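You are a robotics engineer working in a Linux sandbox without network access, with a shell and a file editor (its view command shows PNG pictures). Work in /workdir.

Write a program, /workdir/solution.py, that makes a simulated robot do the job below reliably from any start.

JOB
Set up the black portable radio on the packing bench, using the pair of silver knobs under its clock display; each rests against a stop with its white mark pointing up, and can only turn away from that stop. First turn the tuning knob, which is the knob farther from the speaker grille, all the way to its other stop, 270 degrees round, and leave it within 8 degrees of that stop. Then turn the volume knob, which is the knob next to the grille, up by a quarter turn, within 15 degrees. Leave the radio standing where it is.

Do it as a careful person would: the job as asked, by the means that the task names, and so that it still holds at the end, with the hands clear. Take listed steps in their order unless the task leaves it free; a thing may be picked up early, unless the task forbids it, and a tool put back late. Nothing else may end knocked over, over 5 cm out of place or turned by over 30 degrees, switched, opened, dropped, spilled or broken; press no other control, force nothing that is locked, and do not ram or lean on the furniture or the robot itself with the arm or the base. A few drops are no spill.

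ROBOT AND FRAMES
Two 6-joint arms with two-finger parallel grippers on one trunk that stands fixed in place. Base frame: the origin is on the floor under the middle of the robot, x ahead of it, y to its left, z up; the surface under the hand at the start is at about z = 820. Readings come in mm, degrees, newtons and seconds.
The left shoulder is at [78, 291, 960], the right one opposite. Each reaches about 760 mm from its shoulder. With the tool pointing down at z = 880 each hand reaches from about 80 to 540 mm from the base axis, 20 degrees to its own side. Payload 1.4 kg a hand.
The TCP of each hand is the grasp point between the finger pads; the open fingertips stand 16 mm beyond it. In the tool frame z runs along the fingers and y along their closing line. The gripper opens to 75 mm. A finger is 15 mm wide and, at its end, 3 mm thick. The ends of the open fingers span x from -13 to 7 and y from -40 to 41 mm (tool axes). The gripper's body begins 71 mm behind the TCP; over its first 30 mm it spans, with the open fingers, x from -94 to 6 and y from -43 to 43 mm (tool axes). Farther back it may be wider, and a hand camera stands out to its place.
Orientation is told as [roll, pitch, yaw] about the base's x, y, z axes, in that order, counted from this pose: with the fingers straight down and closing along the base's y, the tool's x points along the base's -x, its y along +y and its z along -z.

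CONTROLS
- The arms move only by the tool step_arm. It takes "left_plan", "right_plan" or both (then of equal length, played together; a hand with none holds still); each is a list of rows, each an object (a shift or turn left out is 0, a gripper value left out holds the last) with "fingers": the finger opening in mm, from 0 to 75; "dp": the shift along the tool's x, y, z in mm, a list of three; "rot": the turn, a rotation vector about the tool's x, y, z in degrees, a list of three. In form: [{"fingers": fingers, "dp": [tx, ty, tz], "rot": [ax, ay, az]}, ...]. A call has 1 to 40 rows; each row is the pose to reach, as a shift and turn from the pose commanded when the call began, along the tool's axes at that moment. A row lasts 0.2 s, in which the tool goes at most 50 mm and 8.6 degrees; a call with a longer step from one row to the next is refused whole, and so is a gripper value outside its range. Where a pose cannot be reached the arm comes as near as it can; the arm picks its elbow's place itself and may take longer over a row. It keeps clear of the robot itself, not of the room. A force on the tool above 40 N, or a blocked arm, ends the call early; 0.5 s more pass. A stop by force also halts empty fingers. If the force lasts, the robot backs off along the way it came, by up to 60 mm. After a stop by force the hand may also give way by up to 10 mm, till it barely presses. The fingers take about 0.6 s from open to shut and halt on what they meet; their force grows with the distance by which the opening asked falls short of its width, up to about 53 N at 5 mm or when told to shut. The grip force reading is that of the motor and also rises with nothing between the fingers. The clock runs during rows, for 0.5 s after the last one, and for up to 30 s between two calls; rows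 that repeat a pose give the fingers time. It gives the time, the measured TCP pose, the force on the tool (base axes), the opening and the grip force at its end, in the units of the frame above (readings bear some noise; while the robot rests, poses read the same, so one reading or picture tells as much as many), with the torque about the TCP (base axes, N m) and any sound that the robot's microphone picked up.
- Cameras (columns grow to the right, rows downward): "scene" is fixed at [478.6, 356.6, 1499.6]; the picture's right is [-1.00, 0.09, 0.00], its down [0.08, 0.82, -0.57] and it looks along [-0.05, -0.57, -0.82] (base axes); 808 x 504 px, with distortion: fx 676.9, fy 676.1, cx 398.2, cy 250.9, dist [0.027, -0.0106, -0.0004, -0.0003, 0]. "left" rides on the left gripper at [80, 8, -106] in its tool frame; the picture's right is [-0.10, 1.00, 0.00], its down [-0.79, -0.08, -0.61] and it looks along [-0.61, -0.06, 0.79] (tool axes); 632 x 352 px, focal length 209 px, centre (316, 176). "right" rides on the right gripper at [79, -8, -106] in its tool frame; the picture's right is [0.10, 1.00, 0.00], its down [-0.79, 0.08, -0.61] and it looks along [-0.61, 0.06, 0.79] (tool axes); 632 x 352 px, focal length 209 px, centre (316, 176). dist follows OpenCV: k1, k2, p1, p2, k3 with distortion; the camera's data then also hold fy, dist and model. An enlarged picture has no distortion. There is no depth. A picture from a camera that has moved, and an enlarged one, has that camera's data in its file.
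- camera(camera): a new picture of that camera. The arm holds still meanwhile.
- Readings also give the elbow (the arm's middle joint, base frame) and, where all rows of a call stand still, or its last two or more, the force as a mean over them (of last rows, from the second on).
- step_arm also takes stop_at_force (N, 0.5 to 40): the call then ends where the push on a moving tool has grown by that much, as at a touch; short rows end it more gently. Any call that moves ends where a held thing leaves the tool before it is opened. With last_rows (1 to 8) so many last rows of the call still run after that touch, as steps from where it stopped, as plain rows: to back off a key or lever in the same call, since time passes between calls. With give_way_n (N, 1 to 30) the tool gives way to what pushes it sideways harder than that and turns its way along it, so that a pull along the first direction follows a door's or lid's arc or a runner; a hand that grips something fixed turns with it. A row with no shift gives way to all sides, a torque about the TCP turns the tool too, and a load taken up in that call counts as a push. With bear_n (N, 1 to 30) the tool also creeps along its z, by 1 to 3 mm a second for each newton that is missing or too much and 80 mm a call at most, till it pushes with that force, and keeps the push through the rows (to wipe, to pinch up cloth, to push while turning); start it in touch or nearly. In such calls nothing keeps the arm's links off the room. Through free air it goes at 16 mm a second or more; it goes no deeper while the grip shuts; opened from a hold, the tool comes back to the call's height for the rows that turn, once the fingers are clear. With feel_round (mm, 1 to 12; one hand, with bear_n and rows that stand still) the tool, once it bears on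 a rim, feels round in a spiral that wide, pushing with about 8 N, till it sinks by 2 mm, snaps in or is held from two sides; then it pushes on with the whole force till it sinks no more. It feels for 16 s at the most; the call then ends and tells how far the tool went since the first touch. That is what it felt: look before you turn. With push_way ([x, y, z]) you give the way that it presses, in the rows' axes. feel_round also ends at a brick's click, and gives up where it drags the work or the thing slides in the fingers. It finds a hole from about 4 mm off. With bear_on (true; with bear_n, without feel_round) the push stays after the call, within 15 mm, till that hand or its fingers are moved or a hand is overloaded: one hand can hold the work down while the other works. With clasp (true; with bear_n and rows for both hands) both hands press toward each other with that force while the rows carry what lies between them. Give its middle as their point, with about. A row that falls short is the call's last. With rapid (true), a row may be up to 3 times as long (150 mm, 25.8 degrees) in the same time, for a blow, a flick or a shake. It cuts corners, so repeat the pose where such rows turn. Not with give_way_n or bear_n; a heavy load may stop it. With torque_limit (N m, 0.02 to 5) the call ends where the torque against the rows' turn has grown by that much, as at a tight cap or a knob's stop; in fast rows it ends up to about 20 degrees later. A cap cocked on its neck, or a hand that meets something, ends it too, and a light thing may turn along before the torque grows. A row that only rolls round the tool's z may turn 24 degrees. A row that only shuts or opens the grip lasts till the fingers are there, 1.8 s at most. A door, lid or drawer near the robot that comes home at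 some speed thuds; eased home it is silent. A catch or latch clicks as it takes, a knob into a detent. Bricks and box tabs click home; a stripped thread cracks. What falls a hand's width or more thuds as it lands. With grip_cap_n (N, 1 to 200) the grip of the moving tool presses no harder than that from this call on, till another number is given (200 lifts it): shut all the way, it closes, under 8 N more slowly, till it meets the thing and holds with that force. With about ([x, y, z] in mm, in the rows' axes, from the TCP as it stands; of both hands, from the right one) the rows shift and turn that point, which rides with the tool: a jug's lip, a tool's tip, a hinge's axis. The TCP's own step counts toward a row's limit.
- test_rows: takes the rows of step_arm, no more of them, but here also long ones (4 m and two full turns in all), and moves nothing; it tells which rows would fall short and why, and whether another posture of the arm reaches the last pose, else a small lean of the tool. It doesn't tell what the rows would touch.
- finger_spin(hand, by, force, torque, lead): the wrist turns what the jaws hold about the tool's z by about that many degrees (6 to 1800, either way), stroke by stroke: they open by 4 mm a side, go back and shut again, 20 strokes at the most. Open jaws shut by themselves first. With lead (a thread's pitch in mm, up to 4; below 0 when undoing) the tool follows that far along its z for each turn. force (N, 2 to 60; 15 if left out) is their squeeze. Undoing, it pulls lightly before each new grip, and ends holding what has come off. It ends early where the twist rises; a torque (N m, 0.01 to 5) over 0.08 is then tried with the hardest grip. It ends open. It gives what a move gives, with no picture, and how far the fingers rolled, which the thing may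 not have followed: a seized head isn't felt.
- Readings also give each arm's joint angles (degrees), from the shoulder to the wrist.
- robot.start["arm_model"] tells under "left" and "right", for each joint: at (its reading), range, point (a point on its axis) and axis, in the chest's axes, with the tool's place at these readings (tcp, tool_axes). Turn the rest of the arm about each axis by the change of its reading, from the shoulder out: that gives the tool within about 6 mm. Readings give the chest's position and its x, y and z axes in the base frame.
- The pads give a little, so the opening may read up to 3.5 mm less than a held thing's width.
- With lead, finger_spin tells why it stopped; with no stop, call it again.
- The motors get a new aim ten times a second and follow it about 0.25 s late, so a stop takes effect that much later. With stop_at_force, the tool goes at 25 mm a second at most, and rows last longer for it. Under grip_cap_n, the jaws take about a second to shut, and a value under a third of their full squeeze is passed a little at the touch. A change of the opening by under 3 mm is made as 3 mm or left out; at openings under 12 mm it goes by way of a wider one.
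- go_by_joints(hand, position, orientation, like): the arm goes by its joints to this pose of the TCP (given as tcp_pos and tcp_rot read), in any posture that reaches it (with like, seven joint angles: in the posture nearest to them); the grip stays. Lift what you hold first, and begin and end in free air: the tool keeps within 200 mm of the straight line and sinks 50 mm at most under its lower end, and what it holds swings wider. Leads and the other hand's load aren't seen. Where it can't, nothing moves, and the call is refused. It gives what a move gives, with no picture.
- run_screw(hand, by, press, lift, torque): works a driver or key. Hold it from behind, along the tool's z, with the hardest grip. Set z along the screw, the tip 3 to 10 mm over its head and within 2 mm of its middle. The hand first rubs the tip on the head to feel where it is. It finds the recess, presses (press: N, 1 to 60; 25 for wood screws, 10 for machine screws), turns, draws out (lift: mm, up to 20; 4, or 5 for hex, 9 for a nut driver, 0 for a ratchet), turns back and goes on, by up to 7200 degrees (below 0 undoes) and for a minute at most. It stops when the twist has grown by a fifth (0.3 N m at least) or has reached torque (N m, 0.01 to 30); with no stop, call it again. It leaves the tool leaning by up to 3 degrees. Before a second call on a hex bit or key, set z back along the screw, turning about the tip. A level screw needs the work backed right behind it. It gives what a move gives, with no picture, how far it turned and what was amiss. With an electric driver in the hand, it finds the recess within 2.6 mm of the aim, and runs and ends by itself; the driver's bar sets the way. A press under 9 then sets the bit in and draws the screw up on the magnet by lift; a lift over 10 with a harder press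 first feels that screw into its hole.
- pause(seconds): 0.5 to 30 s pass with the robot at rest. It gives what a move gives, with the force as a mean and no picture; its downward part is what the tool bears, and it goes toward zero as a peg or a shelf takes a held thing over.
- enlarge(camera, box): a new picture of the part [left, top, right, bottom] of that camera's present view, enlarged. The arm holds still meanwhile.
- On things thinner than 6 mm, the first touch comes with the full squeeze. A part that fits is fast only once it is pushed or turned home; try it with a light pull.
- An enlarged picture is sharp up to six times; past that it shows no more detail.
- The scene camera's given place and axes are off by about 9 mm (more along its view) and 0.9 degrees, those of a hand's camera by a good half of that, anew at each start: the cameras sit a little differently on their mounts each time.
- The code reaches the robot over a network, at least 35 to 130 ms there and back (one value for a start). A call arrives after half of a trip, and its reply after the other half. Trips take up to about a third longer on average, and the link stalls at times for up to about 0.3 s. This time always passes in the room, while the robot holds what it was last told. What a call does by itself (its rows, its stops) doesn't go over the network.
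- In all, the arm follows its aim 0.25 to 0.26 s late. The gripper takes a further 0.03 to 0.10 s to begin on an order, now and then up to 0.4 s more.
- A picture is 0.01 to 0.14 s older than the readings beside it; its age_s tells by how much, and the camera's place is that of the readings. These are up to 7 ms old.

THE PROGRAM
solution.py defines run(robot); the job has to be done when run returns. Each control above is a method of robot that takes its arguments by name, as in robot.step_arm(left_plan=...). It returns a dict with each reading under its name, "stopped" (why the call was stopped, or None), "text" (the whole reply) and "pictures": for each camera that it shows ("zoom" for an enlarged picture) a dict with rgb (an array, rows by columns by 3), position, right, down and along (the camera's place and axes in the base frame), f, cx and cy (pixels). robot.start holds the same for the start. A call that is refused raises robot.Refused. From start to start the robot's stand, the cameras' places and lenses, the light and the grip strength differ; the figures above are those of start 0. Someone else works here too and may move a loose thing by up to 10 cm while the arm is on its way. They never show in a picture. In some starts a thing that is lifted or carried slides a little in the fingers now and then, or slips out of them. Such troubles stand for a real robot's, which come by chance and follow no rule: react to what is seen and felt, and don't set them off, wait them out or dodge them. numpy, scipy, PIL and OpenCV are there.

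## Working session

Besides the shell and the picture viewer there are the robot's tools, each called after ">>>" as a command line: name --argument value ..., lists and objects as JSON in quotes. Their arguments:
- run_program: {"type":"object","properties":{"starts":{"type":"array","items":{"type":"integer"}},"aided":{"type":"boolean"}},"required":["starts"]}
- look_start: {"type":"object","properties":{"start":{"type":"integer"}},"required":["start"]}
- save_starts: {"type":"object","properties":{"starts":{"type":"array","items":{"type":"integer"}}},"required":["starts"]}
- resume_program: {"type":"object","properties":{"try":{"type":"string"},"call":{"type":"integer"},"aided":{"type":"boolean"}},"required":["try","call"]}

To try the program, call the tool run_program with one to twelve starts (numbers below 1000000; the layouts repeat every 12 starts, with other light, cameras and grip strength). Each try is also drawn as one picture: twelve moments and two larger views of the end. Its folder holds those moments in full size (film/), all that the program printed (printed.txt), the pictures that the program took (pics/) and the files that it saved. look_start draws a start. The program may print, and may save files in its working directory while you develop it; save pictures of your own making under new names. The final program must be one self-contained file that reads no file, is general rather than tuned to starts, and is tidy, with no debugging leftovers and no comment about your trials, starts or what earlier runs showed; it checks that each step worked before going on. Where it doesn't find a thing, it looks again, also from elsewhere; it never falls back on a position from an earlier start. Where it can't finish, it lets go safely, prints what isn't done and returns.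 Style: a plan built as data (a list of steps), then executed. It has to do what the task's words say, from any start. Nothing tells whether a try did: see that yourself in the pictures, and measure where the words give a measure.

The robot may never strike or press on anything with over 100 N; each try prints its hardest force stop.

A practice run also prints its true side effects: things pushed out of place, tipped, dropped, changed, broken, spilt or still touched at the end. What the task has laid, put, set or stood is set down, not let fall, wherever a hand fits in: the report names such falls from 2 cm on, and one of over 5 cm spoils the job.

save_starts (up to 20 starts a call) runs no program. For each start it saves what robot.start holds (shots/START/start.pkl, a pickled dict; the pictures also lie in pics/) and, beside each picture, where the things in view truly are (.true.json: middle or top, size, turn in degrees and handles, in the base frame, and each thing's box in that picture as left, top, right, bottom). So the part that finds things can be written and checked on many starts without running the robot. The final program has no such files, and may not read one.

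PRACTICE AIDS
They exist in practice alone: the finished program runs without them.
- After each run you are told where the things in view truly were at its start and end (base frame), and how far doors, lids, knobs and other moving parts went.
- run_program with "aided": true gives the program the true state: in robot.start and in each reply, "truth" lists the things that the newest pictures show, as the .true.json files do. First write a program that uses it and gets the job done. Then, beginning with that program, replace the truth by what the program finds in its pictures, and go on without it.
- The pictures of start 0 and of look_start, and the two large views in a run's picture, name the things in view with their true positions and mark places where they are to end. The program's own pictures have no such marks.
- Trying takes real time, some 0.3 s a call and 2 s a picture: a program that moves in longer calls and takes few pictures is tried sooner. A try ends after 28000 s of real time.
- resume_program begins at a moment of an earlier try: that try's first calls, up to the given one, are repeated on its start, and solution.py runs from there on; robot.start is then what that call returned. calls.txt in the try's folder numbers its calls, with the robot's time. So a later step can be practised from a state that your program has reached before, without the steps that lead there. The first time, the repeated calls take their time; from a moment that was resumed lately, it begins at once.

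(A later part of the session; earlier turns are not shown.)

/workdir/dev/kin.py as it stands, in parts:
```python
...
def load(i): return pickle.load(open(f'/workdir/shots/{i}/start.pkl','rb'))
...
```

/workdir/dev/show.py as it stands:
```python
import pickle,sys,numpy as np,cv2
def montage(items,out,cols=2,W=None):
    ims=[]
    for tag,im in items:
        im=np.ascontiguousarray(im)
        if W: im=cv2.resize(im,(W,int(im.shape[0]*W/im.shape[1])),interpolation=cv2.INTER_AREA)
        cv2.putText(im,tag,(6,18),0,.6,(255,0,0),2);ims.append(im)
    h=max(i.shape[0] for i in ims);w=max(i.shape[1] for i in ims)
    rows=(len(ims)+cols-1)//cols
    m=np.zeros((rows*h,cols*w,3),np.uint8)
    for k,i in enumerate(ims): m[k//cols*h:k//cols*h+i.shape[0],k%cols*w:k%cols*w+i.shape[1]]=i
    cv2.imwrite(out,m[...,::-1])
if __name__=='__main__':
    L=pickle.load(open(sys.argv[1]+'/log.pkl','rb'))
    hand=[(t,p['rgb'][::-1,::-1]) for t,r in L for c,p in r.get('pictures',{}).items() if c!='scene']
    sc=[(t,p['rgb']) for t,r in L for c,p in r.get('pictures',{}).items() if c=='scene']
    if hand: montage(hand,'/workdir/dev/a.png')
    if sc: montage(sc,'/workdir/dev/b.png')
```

View /workdir/dev/a.png

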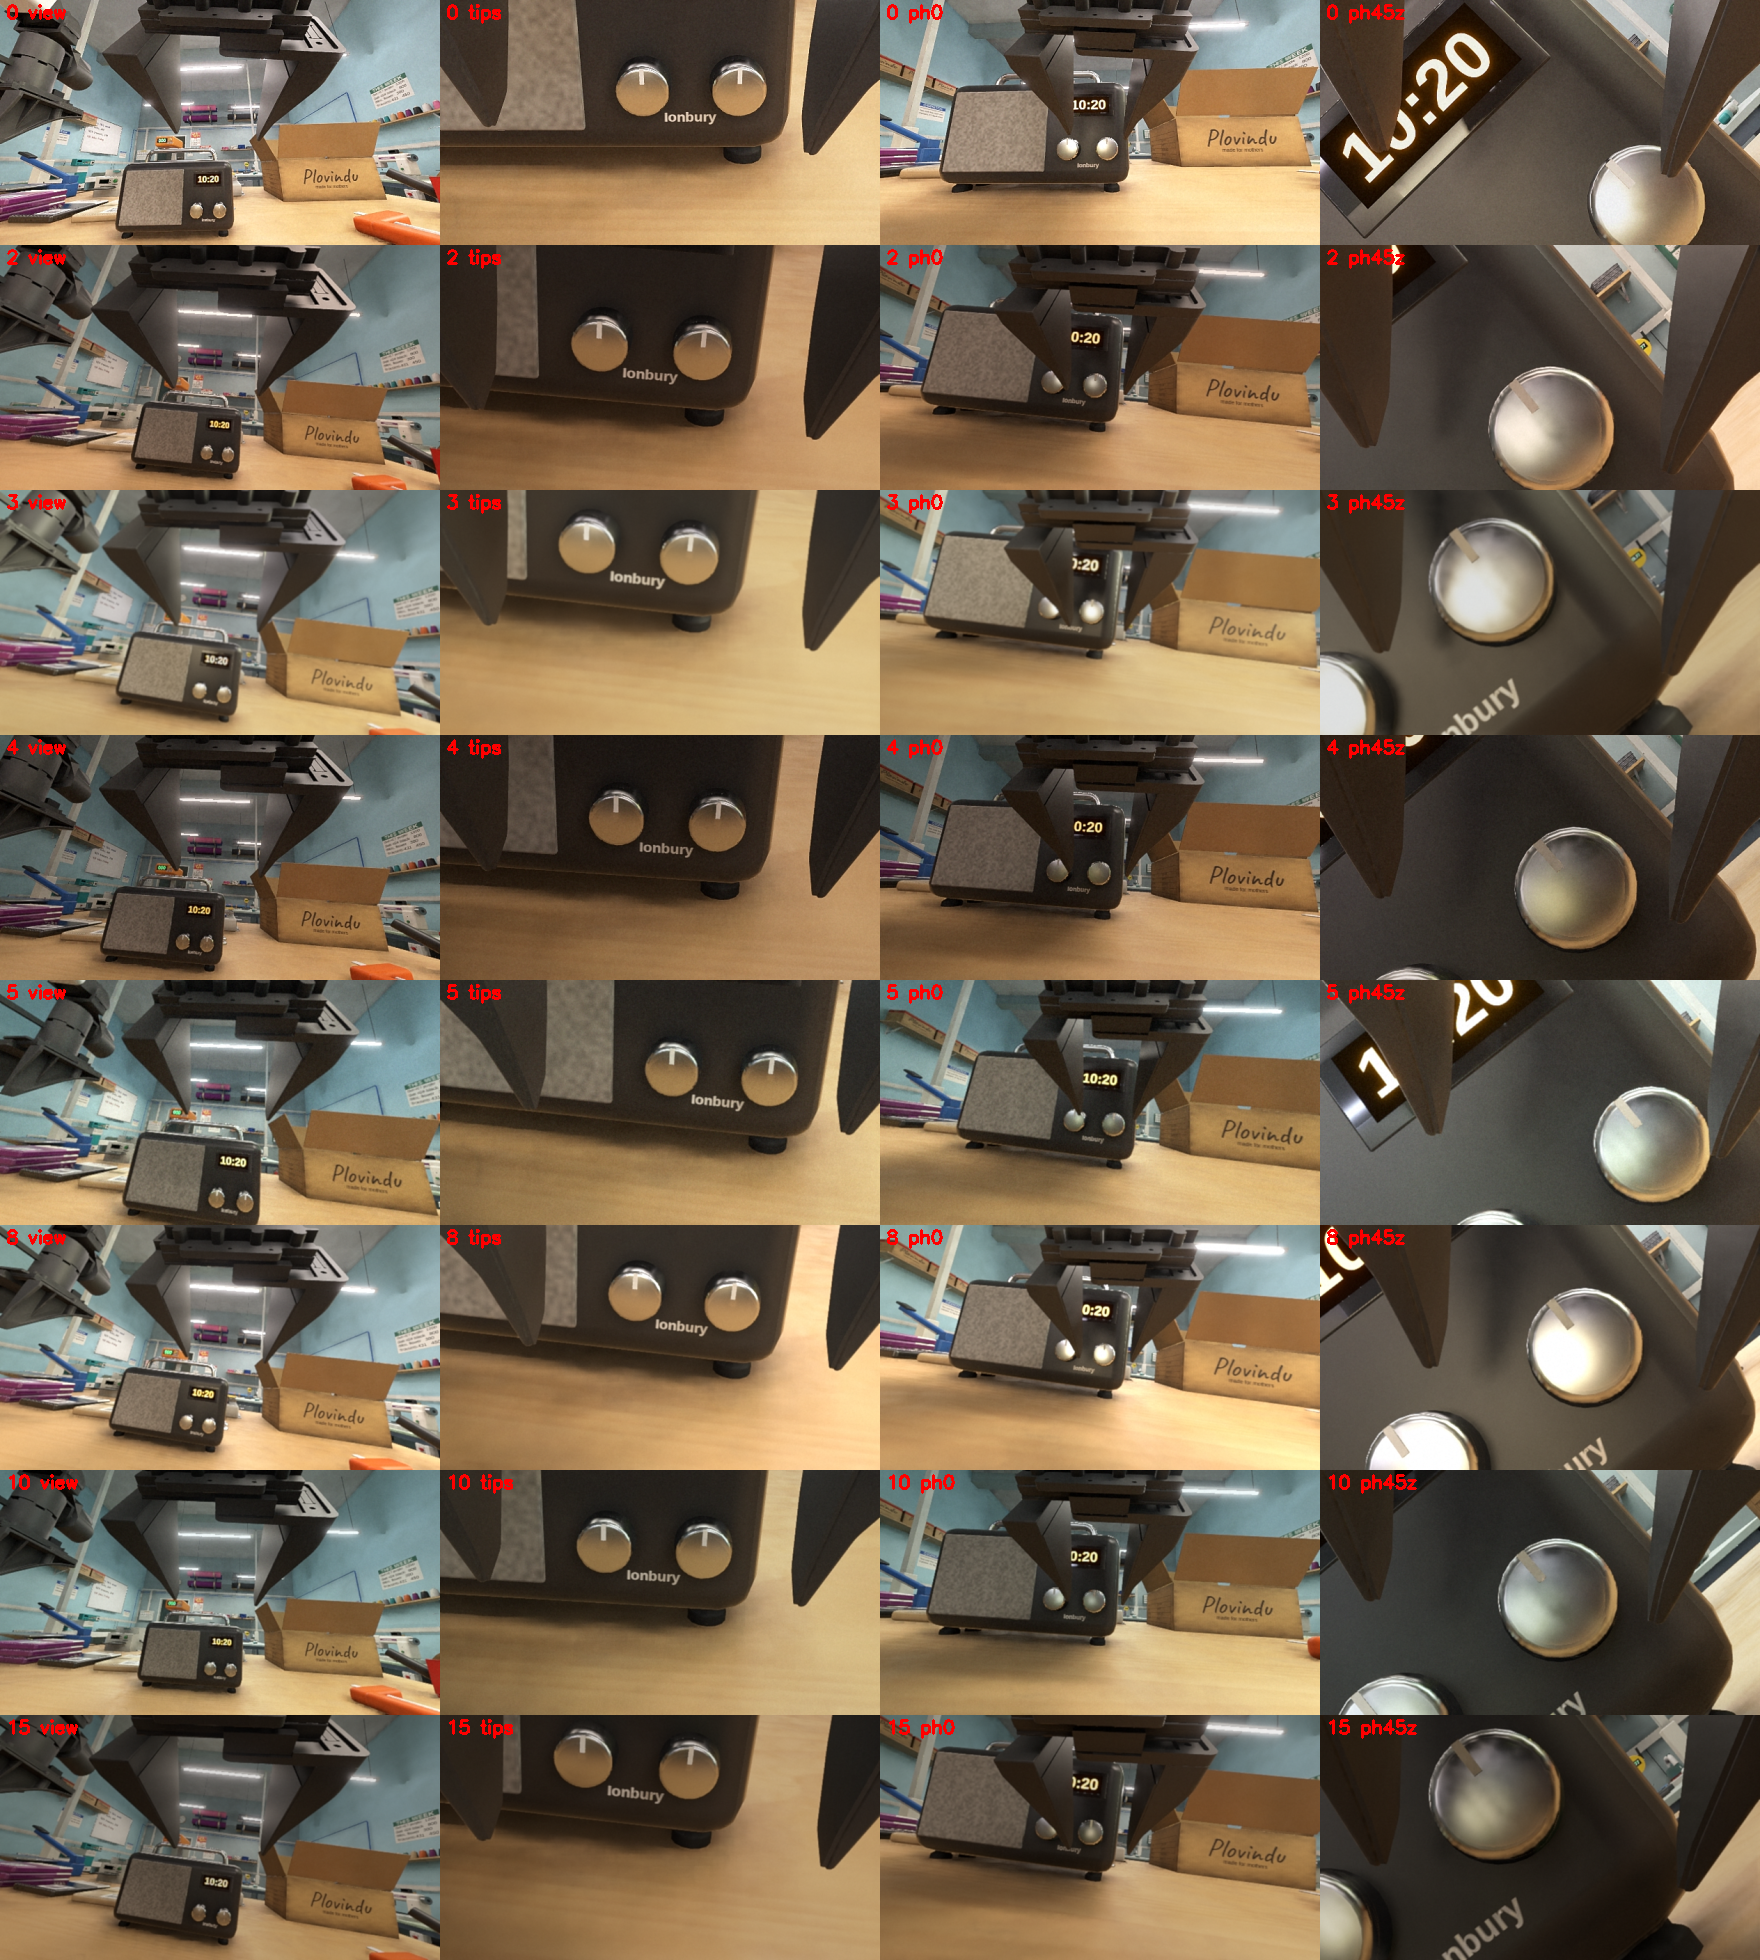

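```bash
cd /workdir; cat > dev/data.py <<'E'
import pickle,numpy as np,cv2,sys,glob
sys.path.insert(0,'/workdir/dev')
from show import montage
from scipy.spatial.transform import Rotation as Rot
np.set_printoptions(precision=2,suppress=True,linewidth=170)
R0=np.diag([-1.,1,-1])
def looks(path):
    L=pickle.load(open(path+'/log.pkl','rb'));out={};last=None
    for t,r in L:
        if 'right_tcp_pos' in r: last=r
        if t!='start' and r.get('pictures'):
            p=dict(list(r['pictures'].values())[0]);p['reading']=last;p['truth']=r.get('truth');out[t]=p
    k=[x for x in L[0][1]['truth'] if x['name']=='radio tuning knob'][0]['pivot']
    return out,np.array(k)
RUNS=[f'/workdir/runs/003_start{i}' for i in [0,2,3,4,5,8,10,15]]
E
python3 - <<'E'
import sys;sys.path.insert(0,'dev')
from data import *
d,k=looks(RUNS[0])
p=d['view'];ims=[]
for t in ('view','near'):
    p=d[t]
    Y,Z=np.meshgrid(np.arange(280,-70,-.33),np.arange(150,-80,-.33))
    P=np.stack([0*Y,Y,Z],-1)+k-p['position']
    v=P@np.array([p['right'],p['down'],p['along']]).T
    im=cv2.remap(p['rgb'],(v[...,0]/v[...,2]*p['f']+p['cx']).astype('f4'),(v[...,1]/v[...,2]*p['f']+p['cy']).astype('f4'),cv2.INTER_CUBIC)
    ims.append((t,im))
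montage(ims,'dev/a.png',1)
E
```

```text
(no output)
```

View /workdir/dev/a.png

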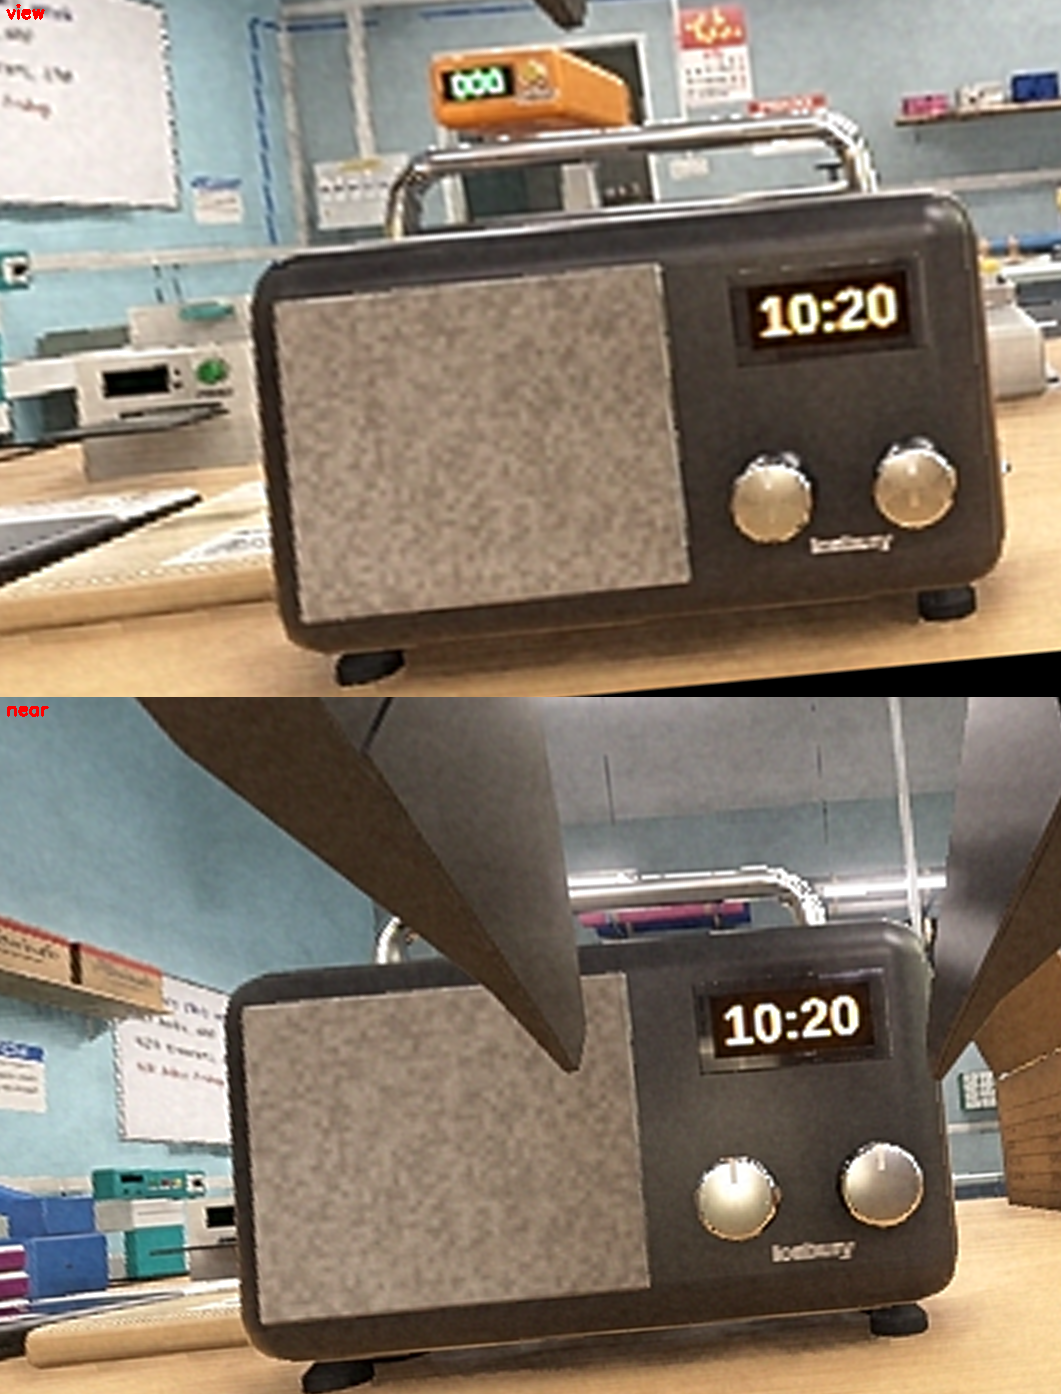

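```bash
cd /workdir; cat > dev/vis.py <<'E'
import cv2
import numpy as np
from scipy.ndimage import gaussian_filter1d, map_coordinates
from scipy.optimize import least_squares
from scipy.spatial.transform import Rotation

KNOB_Y = {"tuning": 0.0, "volume": 46.8}
D = dict(r=13.0, rim=-14.5, gx=-1.0, y0=76., y1=216., z0=-29., z1=83.)
CLOCK = (-2.0, 46.0, 54.0, 70.0)


def turn(axes, degrees):
    return Rotation.from_euler(axes, degrees, degrees=True).as_matrix()


class Pose:
    def __init__(self, at, axes):
        self.at, self.axes = np.array(at, float), np.array(axes, float)

    def apply(self, points):
        return np.asarray(points, float) @ self.axes.T + self.at

    def local(self, points):
        return (np.asarray(points, float) - self.at) @ self.axes

    def __mul__(self, other):
        return Pose(self.apply(other.at), self.axes @ other.axes)

    def inverse(self):
        return Pose(self.local([0, 0, 0]), self.axes.T)

    def nudged(self, change):
        return self * Pose(change[:3], Rotation.from_rotvec(change[3:], degrees=True).as_matrix())


class View:
    def __init__(self, picture, camera, hand, opening):
        self.rgb = picture["rgb"].astype(np.float32)
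        self.grey = self.rgb.mean(axis=2)
        self.focal, self.centre = picture["f"], np.array([picture["cx"], picture["cy"]]) - 0.5
        self.camera = camera
        self.clear = np.zeros(self.grey.shape, np.uint8)
        self.clear[3:-3, 3:-3] = 1
        for side in (-1, 1):
            finger = [(x, side * (opening / 2 + y), z) for x, y, z in FINGER]
            cv2.fillConvexPoly(self.clear, cv2.convexHull(self.project(hand.apply(finger)).astype(np.int32)), 0)
        cv2.fillConvexPoly(self.clear, cv2.convexHull(self.project(hand.apply(PALM)).astype(np.int32)), 0)

    def project(self, points):
        seen = self.camera.local(points)
        return seen[..., :2] / np.maximum(seen[..., 2:], 1.0) * self.focal + self.centre

    def sample(self, pixels, image=None, order=1):
        image = self.grey if image is None else image
        return map_coordinates(image, [pixels[..., 1], pixels[..., 0]], order=order, mode="constant")

    def shows(self, pixels):
        return self.sample(pixels, self.clear, 0) > 0


FINGER = [(8, -1.5, 17), (8, 4, 17), (-6, -1.5, 17), (-45, -1.5, -25), (8, 26, -42), (8, -1.5, -60), (-90, -1.5, -60)]
PALM = [(x, y, z) for x in (10, -94) for y in (-70, 70) for z in (-52, -100)]


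def face_template(mm):
    y, z = np.meshgrid(np.arange(226, -26, -mm), np.arange(93, -39, -mm))
    shade = np.zeros(y.shape, np.float32)
    shade[(y > D['y0']) & (y < D['y1']) & (z > D['z0']) & (z < D['z1'])] = 0.8
    shade[(y > CLOCK[0]) & (y < CLOCK[1]) & (z > CLOCK[2]) & (z < CLOCK[3])] = 1.0
    for knob_y in KNOB_Y.values():
        shade[np.hypot(y - knob_y, z + 3) < D['r']] = 1.2
    return cv2.GaussianBlur(shade, (0, 0), 1.0), np.array([0, 226.0, 93.0])


def radio_candidates(view, count=6, mm=3.0):
    template, corner = face_template(mm)
    shade = np.log(cv2.GaussianBlur(view.grey, (0, 0), 0.8) + 10)
    y, z = np.meshgrid(np.arange(450, -350, -mm), np.arange(1030, 780, -mm))
    sheet = np.stack([0 * y, y, z - view.camera.at[2]], axis=-1)
    found = []
    for yaw in range(-30, 31, 10):
        for roll in (-7, -3.5, 0, 3.5, 7):
            frame = Pose(view.camera.at, turn("xz", [roll, yaw]))
            for distance in np.geomspace(150, 520, 32):
                pixels = view.project(frame.apply(sheet + [distance, 0, 0])).astype(np.float32)
                flat = cv2.remap(shade, pixels, None, cv2.INTER_LINEAR, borderMode=cv2.BORDER_REPLICATE)
                _, score, _, (col, row) = cv2.minMaxLoc(cv2.matchTemplate(flat, template, cv2.TM_CCOEFF_NORMED))
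                found.append((score, Pose(frame.apply(sheet[row, col] + [distance, 0, 0] - corner), frame.axes)))
    found.sort(key=lambda item: -item[0])
    return found[:count]


def outline(eye, D=D):
    """Edge points of the radio's front, their outward normals and the part that each belongs to."""
    points, normals, parts = [], [], []
    for name, knob_y in KNOB_Y.items():
        for angle in np.radians(np.arange(0, 360, 7.5)):
            out = np.array([0, np.cos(angle), np.sin(angle)])
            point = np.array([D['rim'], knob_y, 0]) + D['r'] * out
            sight = eye - point
            if sight @ out < 0.08 * np.linalg.norm(sight):
                points.append(point), normals.append(out), parts.append(name)
    for share in np.linspace(0.06, 0.94, 24):
        y, z = D['y0'] + share * (D['y1'] - D['y0']), D['z0'] + share * (D['z1'] - D['z0'])
        for point, out in (((D['y0'], z), (-1, 0)), ((D['y1'], z), (1, 0)), ((y, D['z0']), (0, -1)), ((y, D['z1']), (0, 1))):
            points.append([D['gx'], *point]), normals.append([0, *out]), parts.append("grille")
    return np.array(points, float), np.array(normals, float), np.array(parts)


def find_edges(view, radio, reach):
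    """For each outline point in sight, the nearby pixel where the picture steps from light to dark."""
    points, normals, parts = outline(radio.local(view.camera.at))
    along = np.cross([1, 0, 0], normals)
    steps = np.arange(-reach - 2, reach + 2.01, 0.1 if reach < 3 else 0.25)
    spread = np.where(parts == "grille", 1.0, 0.25)[:, None, None] * np.linspace(-2, 2, 5)[None, :, None]
    lines = points[:, None] + along[:, None] * spread
    pixels = view.project(radio.apply(lines[:, :, None] + normals[:, None, None] * steps[:, None]))
    visible = view.shows(pixels[:, 2]).all(axis=1)
    pixel_mm = np.linalg.norm(radio.at - view.camera.at) / view.focal
    width = max(0.6 * pixel_mm, reach / 8) / (steps[1] - steps[0])
    profile = view.sample(pixels).mean(axis=1)
    drop = -gaussian_filter1d(profile, width, axis=1, order=1)
    outside = gaussian_filter1d(profile, width, axis=1)[:, np.minimum(np.arange(len(steps)) + int(3 * width), len(steps) - 1)]
    merit = np.where(np.abs(steps) <= reach, drop * width / (outside + 8), -1)
    best = merit.argmax(axis=1)
    index = np.arange(len(points))
    good = visible & (merit[index, best] > 0.04) & (np.abs(steps[best]) < reach - 0.01)
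    hit = pixels[index, 2, best]
    tangent = pixels[index, 4, best] - pixels[index, 0, best]
    across = tangent[:, ::-1] * [1, -1] / np.linalg.norm(tangent, axis=1, keepdims=True).clip(1e-6)
    return dict(points=points[good], hit=hit[good], across=across[good], parts=parts[good], sought=parts[visible], normals=normals[good])


def fit_radio(views, guess, reaches=(10, 6, 3, 1.5, 1.5)):
    radio = guess
    for reach in reaches:
        edges = [find_edges(view, radio, reach) for view in views]

        def misses(change):
            moved = radio.nudged(change)
            return np.concatenate([((view.project(moved.apply(e['points'])) - e['hit']) * e['across']).sum(axis=1)
                                   for view, e in zip(views, edges)] + [change * [.02, .02, .02, .05, .05, .05]])

        result = least_squares(misses, np.zeros(6), loss="cauchy", f_scale=max(0.5, reach / 5))
        radio = radio.nudged(result.x)
    parts = np.concatenate([e['parts'] for e in edges])
    sought = np.concatenate([e['sought'] for e in edges])
    close = np.abs(result.fun[:-6]) < 1.2
    share = {part: (int((close & (parts == part)).sum()), int((sought == part).sum())) for part in (*KNOB_Y, "grille")}
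    return radio, share, edges, np.median(np.abs(result.fun[:-6]))
E
cat >> dev/data.py <<'E'
import vis
from vis import *
def handpose(r): return Pose(r['right_tcp_pos'],turn('xyz',r['right_tcp_rot'])@R0)
def mkview(p):
    M=Rot.from_matrix(np.array([p['right'],p['down'],p['along']]).T).as_matrix()
    return View(p,Pose(p['position'],M),handpose(p['reading']),p['reading']['right_width'])
def draw(v,radio,e=None,z=1):
    im=v.rgb.copy();im[v.clear==0]=im[v.clear==0]*.7+[0,0,60]
    im=cv2.resize(im.clip(0,255).astype('u1'),None,fx=z,fy=z,interpolation=cv2.INTER_CUBIC)
    for q in v.project(radio.apply(outline(radio.local(v.camera.at))[0])): cv2.circle(im,tuple(np.round((q+.5)*z-.5).astype(int).tolist()),1,(0,255,0),-1)
    if e is not None:
        for q in e['hit']: cv2.circle(im,tuple(np.round((q+.5)*z-.5).astype(int).tolist()),1,(255,0,0),-1)
    return im[::-1,::-1]
def eul(R): return Rot.from_matrix(R).as_euler('xyz',degrees=True)
E
cat > dev/t1.py <<'E'
from data import *
import time
items=[];FITS=[]
for run in RUNS:
    d,k=looks(run);v=mkview(d['view']);t=time.process_time()
    c=radio_candidates(v);t=time.process_time()-t
    radio,sh,e,m=fit_radio([v],c[0][1])
    print(run[-7:],round(t,1),round(c[0][0],2),c[0][1].at-k,eul(c[0][1].axes),'fit',radio.at-k,eul(radio.axes),list(sh.values()),round(m,2))
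    items.append((run[-7:],draw(v,radio,e[0])))
    FITS.append(([v],radio,e))
    for t in ('near','ph0','ph-45','ph45'):
        vs=[mkview(d[t]),mkview(d[t+'z'])]
        r1=fit_radio(vs[:1],radio,(16,10,6,3))[0]
        radio,sh,e,m=fit_radio(vs,r1,(3,1.5,1.5))
        print('     ',t,radio.at-k,eul(radio.axes),list(sh.values()),round(m,2))
        FITS.append((vs,radio,e))
        if t in('ph0','ph45'): items.append((t,draw(vs[t=='ph45'],radio,e[t=='ph45'])))
montage(items[:15],'a.png',3)
pickle.dump(FITS,open('fits.pkl','wb'))
E
cd dev; python3 t1.py
```

```text
_start0 1.6 0.83 [ 29.86 -14.55 -18.03] [-3.5  0.   0. ] fit [ 16.48 -20.34 -11.21] [-5.74  0.1  -0.43] [(31, 31), (30, 30), (72, 96)] 0.19
      near [  7.23  -9.82 -10.56] [-5.45  2.05 -1.31] [(89, 96), (77, 96), (48, 103)] 0.36
      ph0 [  7.52 -10.02 -12.88] [-4.79  2.26 -0.89] [(61, 77), (27, 32), (48, 79)] 0.34
      ph-45 [44.8  -4.67 -2.35] [  0.16 -23.77 -37.68] [(39, 54), (9, 23), (7, 22)] 0.54
      ph45 [ 29.85 -11.39 -20.69] [  7.44 -21.17 -35.77] [(27, 38), (5, 27), (31, 103)] 0.32
_start2 1.6 0.83 [  8.92  13.8  -20.  ] [0. 0. 0.] fit [ -9.76  10.21 -17.31] [ 0.76  0.62 -1.1 ] [(31, 31), (31, 31), (72, 96)] 0.14
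      near [-10.59   8.55  -9.  ] [ 0.84  0.45 -0.9 ] [(83, 96), (60, 72), (53, 83)] 0.47
      ph0 [-8.84  5.99 -7.77] [ 1.27  0.31 -0.2 ] [(77, 87), (16, 27), (48, 70)] 0.51
      ph-45 [-12.42  -0.12  -9.02] [-0.13  2.91 -5.  ] [(68, 73), (0, 0), (0, 6)] 0.43
      ph45 [-9.   10.9  -3.16] [0.64 1.03 0.12] [(70, 85), (29, 32), (34, 67)] 0.35
_start3 1.6 0.83 [ 2.42 23.04  3.9 ] [3.5 0.  0. ] fit [-14.79  20.42   5.94] [ 3.41 -0.08 -1.96] [(32, 32), (30, 30), (72, 96)] 0.15
      near [-9.48 13.96 11.42] [ 3.14 -1.44 -0.57] [(70, 96), (47, 64), (49, 64)] 0.47
      ph0 [-10.24  11.21  12.02] [ 2.83 -1.71 -1.5 ] [(61, 62), (18, 18), (49, 62)] 0.28
      ph-45 [-41.01   3.78   1.54] [ -4.83  11.43 -40.84] [(15, 20), (0, 0), (0, 1)] 0.38
      ph45 [-42.22   1.43   5.3 ] [ -4.96  -6.67 -52.58] [(11, 50), (13, 36), (8, 104)] 0.77
_start4 1.7 0.84 [  1.22   1.6  -11.  ] [0. 0. 0.] fit [-3.03 -1.11 -8.16] [-0.69  0.3  -0.74] [(31, 31), (29, 29), (72, 96)] 0.2
      near [-8.73  0.69 -3.66] [-0.52  0.64 -1.59] [(93, 96), (60, 74), (54, 83)] 0.41
      ph0 [-6.28 -0.99 -3.06] [-0.27  0.64 -1.24] [(83, 92), (23, 25), (46, 66)] 0.27
      ph-45 [-9.42 -1.29 -2.24] [-1.46  2.75 -4.24] [(71, 78), (0, 0), (2, 2)] 0.24
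      ph45 [-5.56  0.33 -2.99] [-0.52  1.47 -0.72] [(86, 94), (32, 33), (37, 73)] 0.38
_start5 1.7 0.81 [ 27.14 -13.82 -16.44] [3.5 0.  0. ] fit [  7.34 -15.74  -9.33] [ 1.18  0.63 -3.82] [(29, 30), (30, 30), (72, 96)] 0.21
      near [  3.97 -13.74  -9.48] [ 1.64  0.99 -4.04] [(89, 96), (64, 86), (56, 102)] 0.47
      ph0 [  4.66 -14.73  -9.32] [ 1.76  1.86 -4.2 ] [(69, 73), (32, 37), (49, 58)] 0.47
      ph-45 [ 25.42 -13.42   2.1 ] [  7.54  -6.29 -47.47] [(35, 52), (8, 54), (2, 34)] 0.43
      ph45 [ 14.29 -16.08 -18.76] [ 16.2    9.67 -42.84] [(41, 54), (5, 43), (7, 86)] 0.39
_start8 1.7 0.83 [29.66  6.5  -0.07] [3.5 0.  0. ] fit [ 3.2  -0.71  4.48] [ 2.63 -0.05 -2.51] [(31, 31), (29, 29), (72, 96)] 0.13
      near [-1.24 -2.16  5.14] [ 2.75 -0.33 -3.08] [(89, 96), (45, 72), (52, 93)] 0.45
      ph0 [ 2.46 -4.43  5.67] [ 2.75 -0.3  -2.97] [(68, 96), (10, 14), (48, 55)] 0.42
      ph-45 [-0.74  0.65  7.56] [ 3.78  0.93 -5.02] [(58, 74), (6, 6), (0, 0)] 0.55
      ph45 [ 2.63 -5.55  1.25] [ 2.55  1.4  -2.44] [(78, 96), (42, 48), (54, 88)] 0.57
start10 1.7 0.86 [ 8.22  6.8  -2.  ] [0. 0. 0.] fit [-3.93  5.98  0.46] [-1.02 -0.32 -1.59] [(32, 32), (32, 32), (72, 96)] 0.13
      near [-4.87  7.25  3.19] [-0.53 -0.36 -0.72] [(90, 96), (57, 74), (54, 79)] 0.46
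      ph0 [-3.29  5.27  2.1 ] [ 0.18 -0.64 -0.23] [(75, 96), (23, 23), (46, 67)] 0.5
      ph-45 [-5.55  8.54 -2.58] [ 0.41  3.41 -0.56] [(53, 56), (0, 0), (2, 2)] 0.5
      ph45 [-3.32  0.54  4.91] [-0.49  0.58 -0.62] [(87, 96), (40, 44), (41, 77)] 0.39
start15 1.7 0.83 [-12.73  20.2    9.71] [3.5 0.  0. ] fit [-21.04  20.49  11.21] [ 3.68 -1.72 -1.63] [(31, 31), (31, 31), (72, 96)] 0.2
      near [-23.61  12.85  14.19] [ 3.45 -2.84 -1.64] [(89, 96), (39, 46), (48, 63)] 0.45
      ph0 [-22.55  10.22  15.06] [ 3.35 -3.31 -1.73] [(35, 41), (17, 18), (48, 61)] 0.27
      ph-45 [-26.66  12.66  10.06] [ 3.89 -4.65 -0.97] [(55, 65), (0, 0), (0, 0)] 0.39
      ph45 [-17.78   6.27  19.03] [-0.04 -0.12  4.45] [(31, 49), (28, 38), (48, 70)] 0.5
```

View /workdir/dev/a.png

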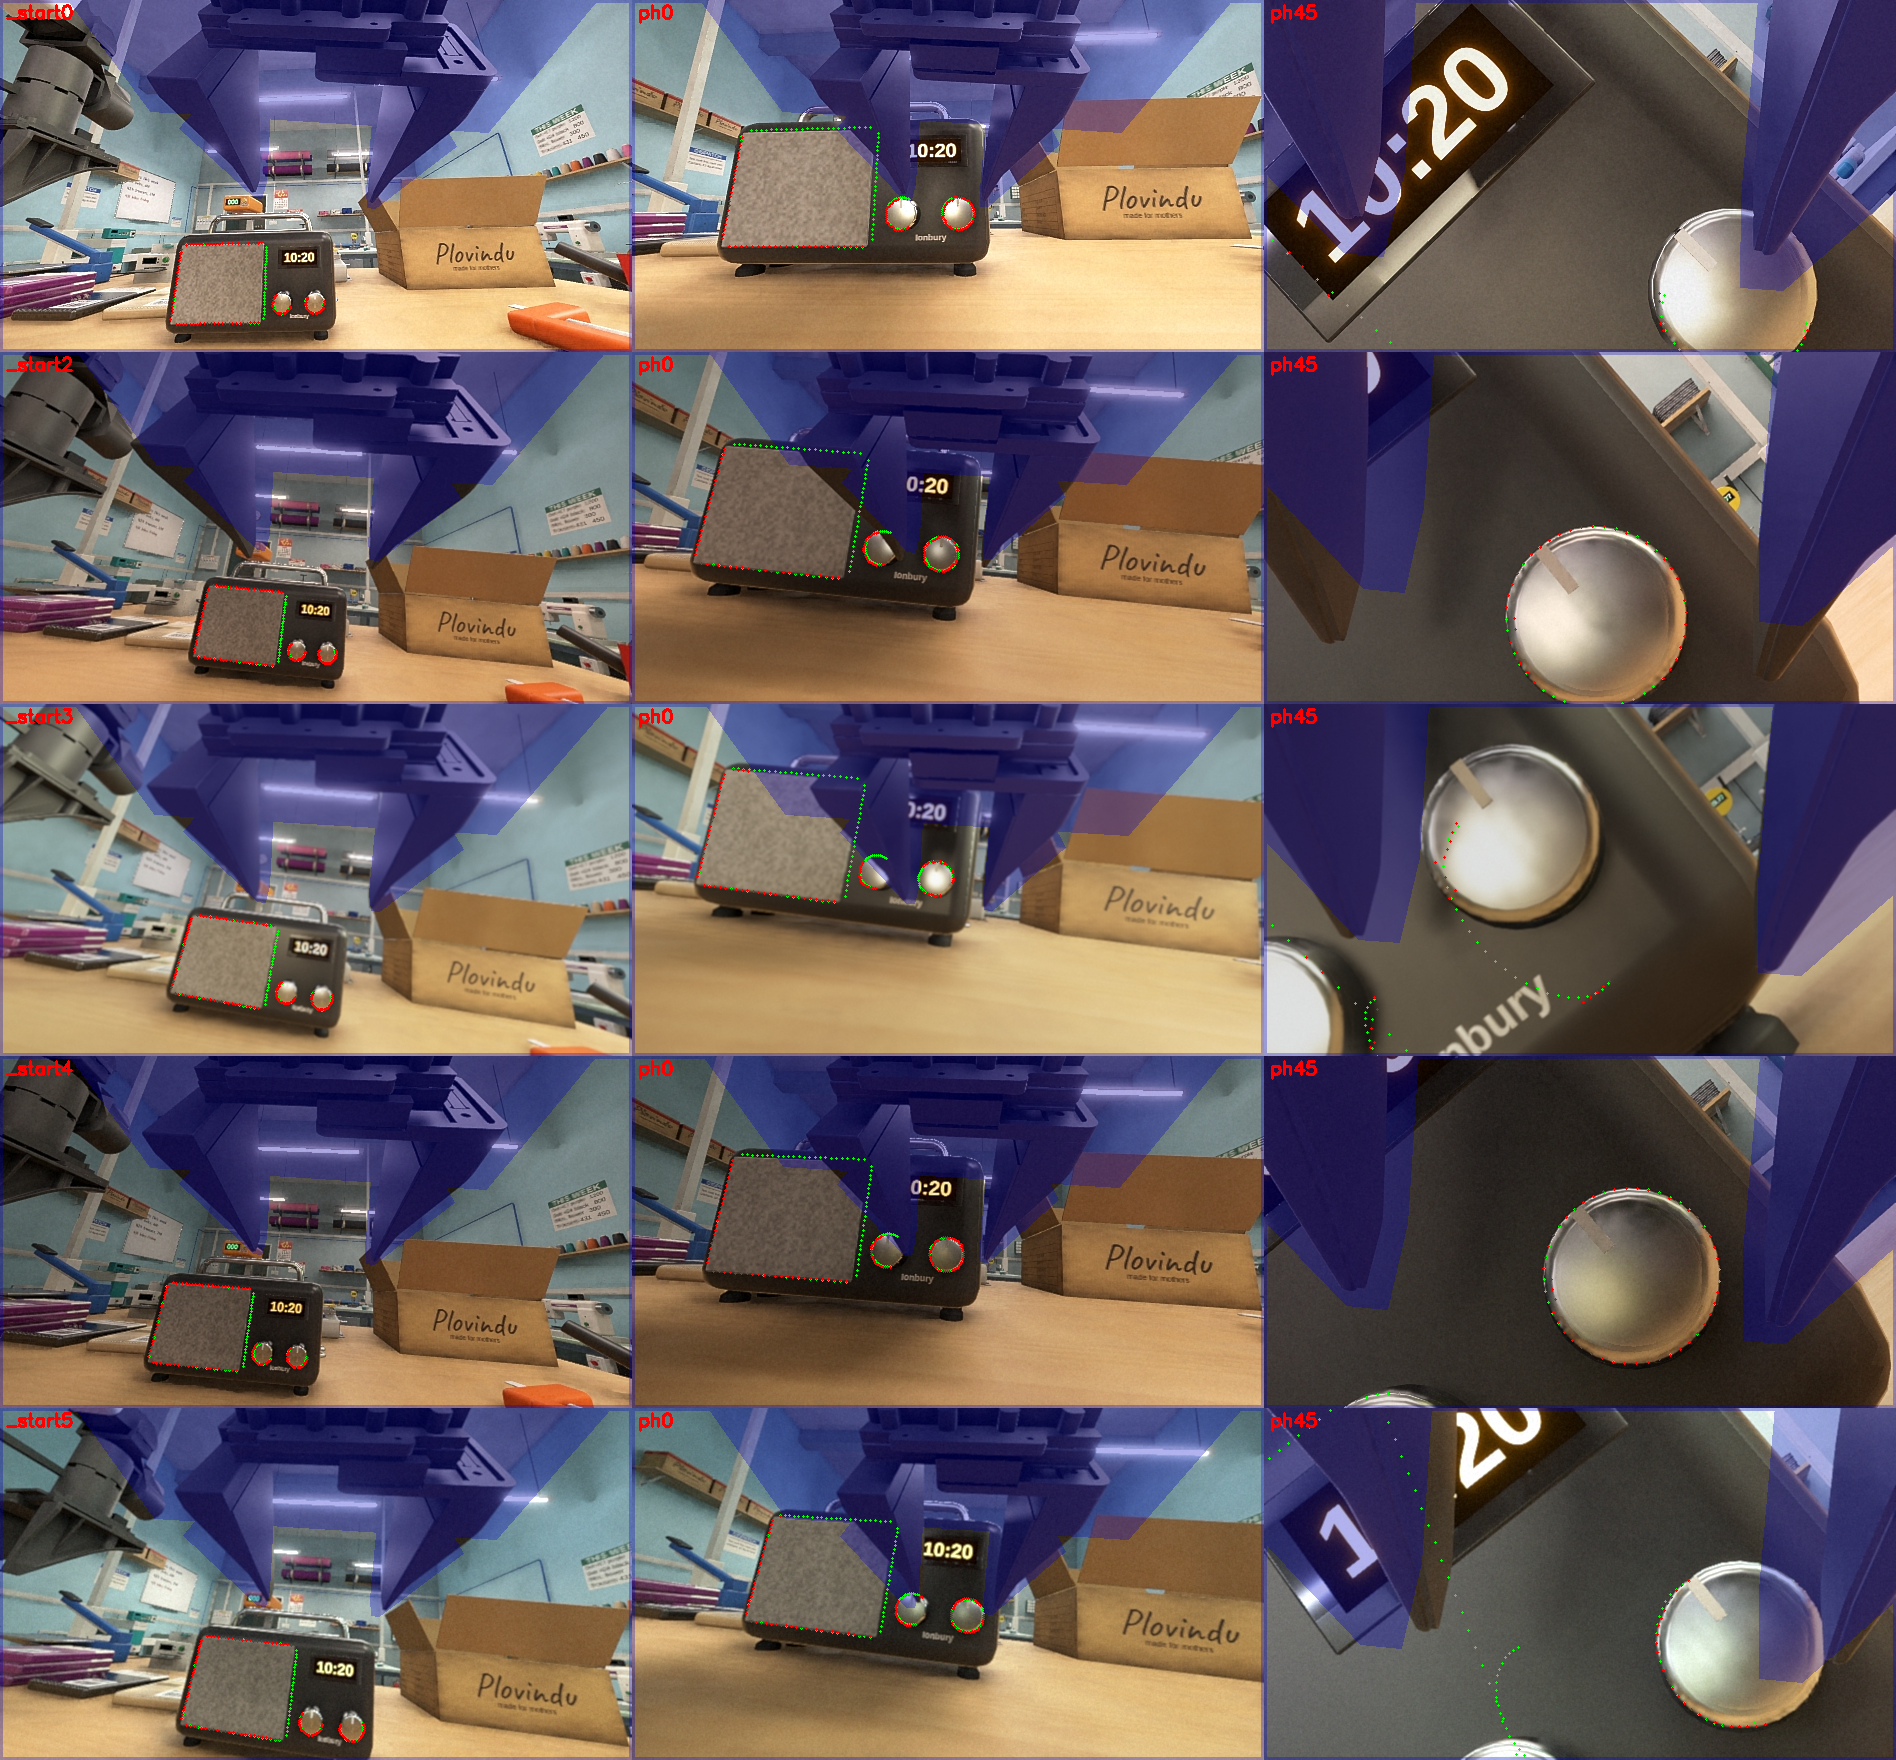

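```bash
cd /workdir/dev; cat > t2.py <<'E'
from data import *
D.update(y0=80.)
F=pickle.load(open('fits.pkl','rb'))
F=[f for i,f in enumerate(F) if i%5<3 or (i%5==4 and i//5 in (1,3,5,6))]
keys=['r','rim','y0','y1','z0','z1']
def pts(e,DD):
    P=e['points'].copy();n=e['normals'];g=e['parts']=='grille'
    P[~g]+=n[~g]*(DD['r']-D['r']);P[~g,0]=DD['rim']
    for k,ax,sg in(('y0',1,-1),('y1',1,1),('z0',2,-1),('z1',2,1)):
        P[g&(n[:,ax]==sg),ax]=DD[k]
    return P
for it in range(3):
    G=[]
    for vs,radio,e in F:
        radio,sh,e,m=fit_radio(vs,radio,(3,1.5));G.append((vs,radio,e))
    F=G
    def res(x):
        DD=dict(D,**dict(zip(keys,x[:6])));out=[]
        for i,(vs,radio,es) in enumerate(F):
            mv=radio.nudged(x[6+6*i:12+6*i])
            out+=[((v.project(mv.apply(pts(e,DD)))-e['hit'])*e['across']).sum(1) for v,e in zip(vs,es)]
        return np.concatenate(out)
    r=least_squares(res,np.r_[[D[k] for k in keys],np.zeros(6*len(F))],loss='cauchy',f_scale=.5,max_nfev=15)
    D.update(zip(keys,r.x[:6]));print({k:round(float(v),2) for k,v in D.items()},np.median(abs(r.fun)))
    F=[(vs,radio.nudged(r.x[6+6*i:12+6*i]),e) for i,(vs,radio,e) in enumerate(F)]
ims=[]
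for vs,radio,e in F[1:3]+F[5:6]:
    v=vs[0];Y,Z=np.meshgrid(np.arange(250,-50,-.25),np.arange(140,-70,-.25))
    q=v.project(radio.apply(np.stack([0*Y+0,Y,Z],-1))).astype('f4')
    im=cv2.remap(v.rgb,q,None,cv2.INTER_CUBIC).clip(0,255).astype('u1')
    for y in (-31.2,228.8): cv2.line(im,(int((250-y)*4),0),(int((250-y)*4),900),(0,255,0))
    for z in (-56,): cv2.line(im,(0,int((140-z)*4)),(1300,int((140-z)*4)),(0,255,0))
    ims.append(('',im))
montage(ims[:1],'a.png',1)
E
python3 t2.py
```

```text
{'r': 13.14, 'rim': -14.67, 'gx': -1.0, 'y0': 79.07, 'y1': 211.13, 'z0': -27.51, 'z1': 81.59} 0.1846113786311824
{'r': 13.15, 'rim': -14.53, 'gx': -1.0, 'y0': 79.01, 'y1': 210.98, 'z0': -27.49, 'z1': 81.36} 0.19136401266439879
{'r': 13.15, 'rim': -14.55, 'gx': -1.0, 'y0': 79.01, 'y1': 210.95, 'z0': -27.48, 'z1': 81.35} 0.1905897589114014
```

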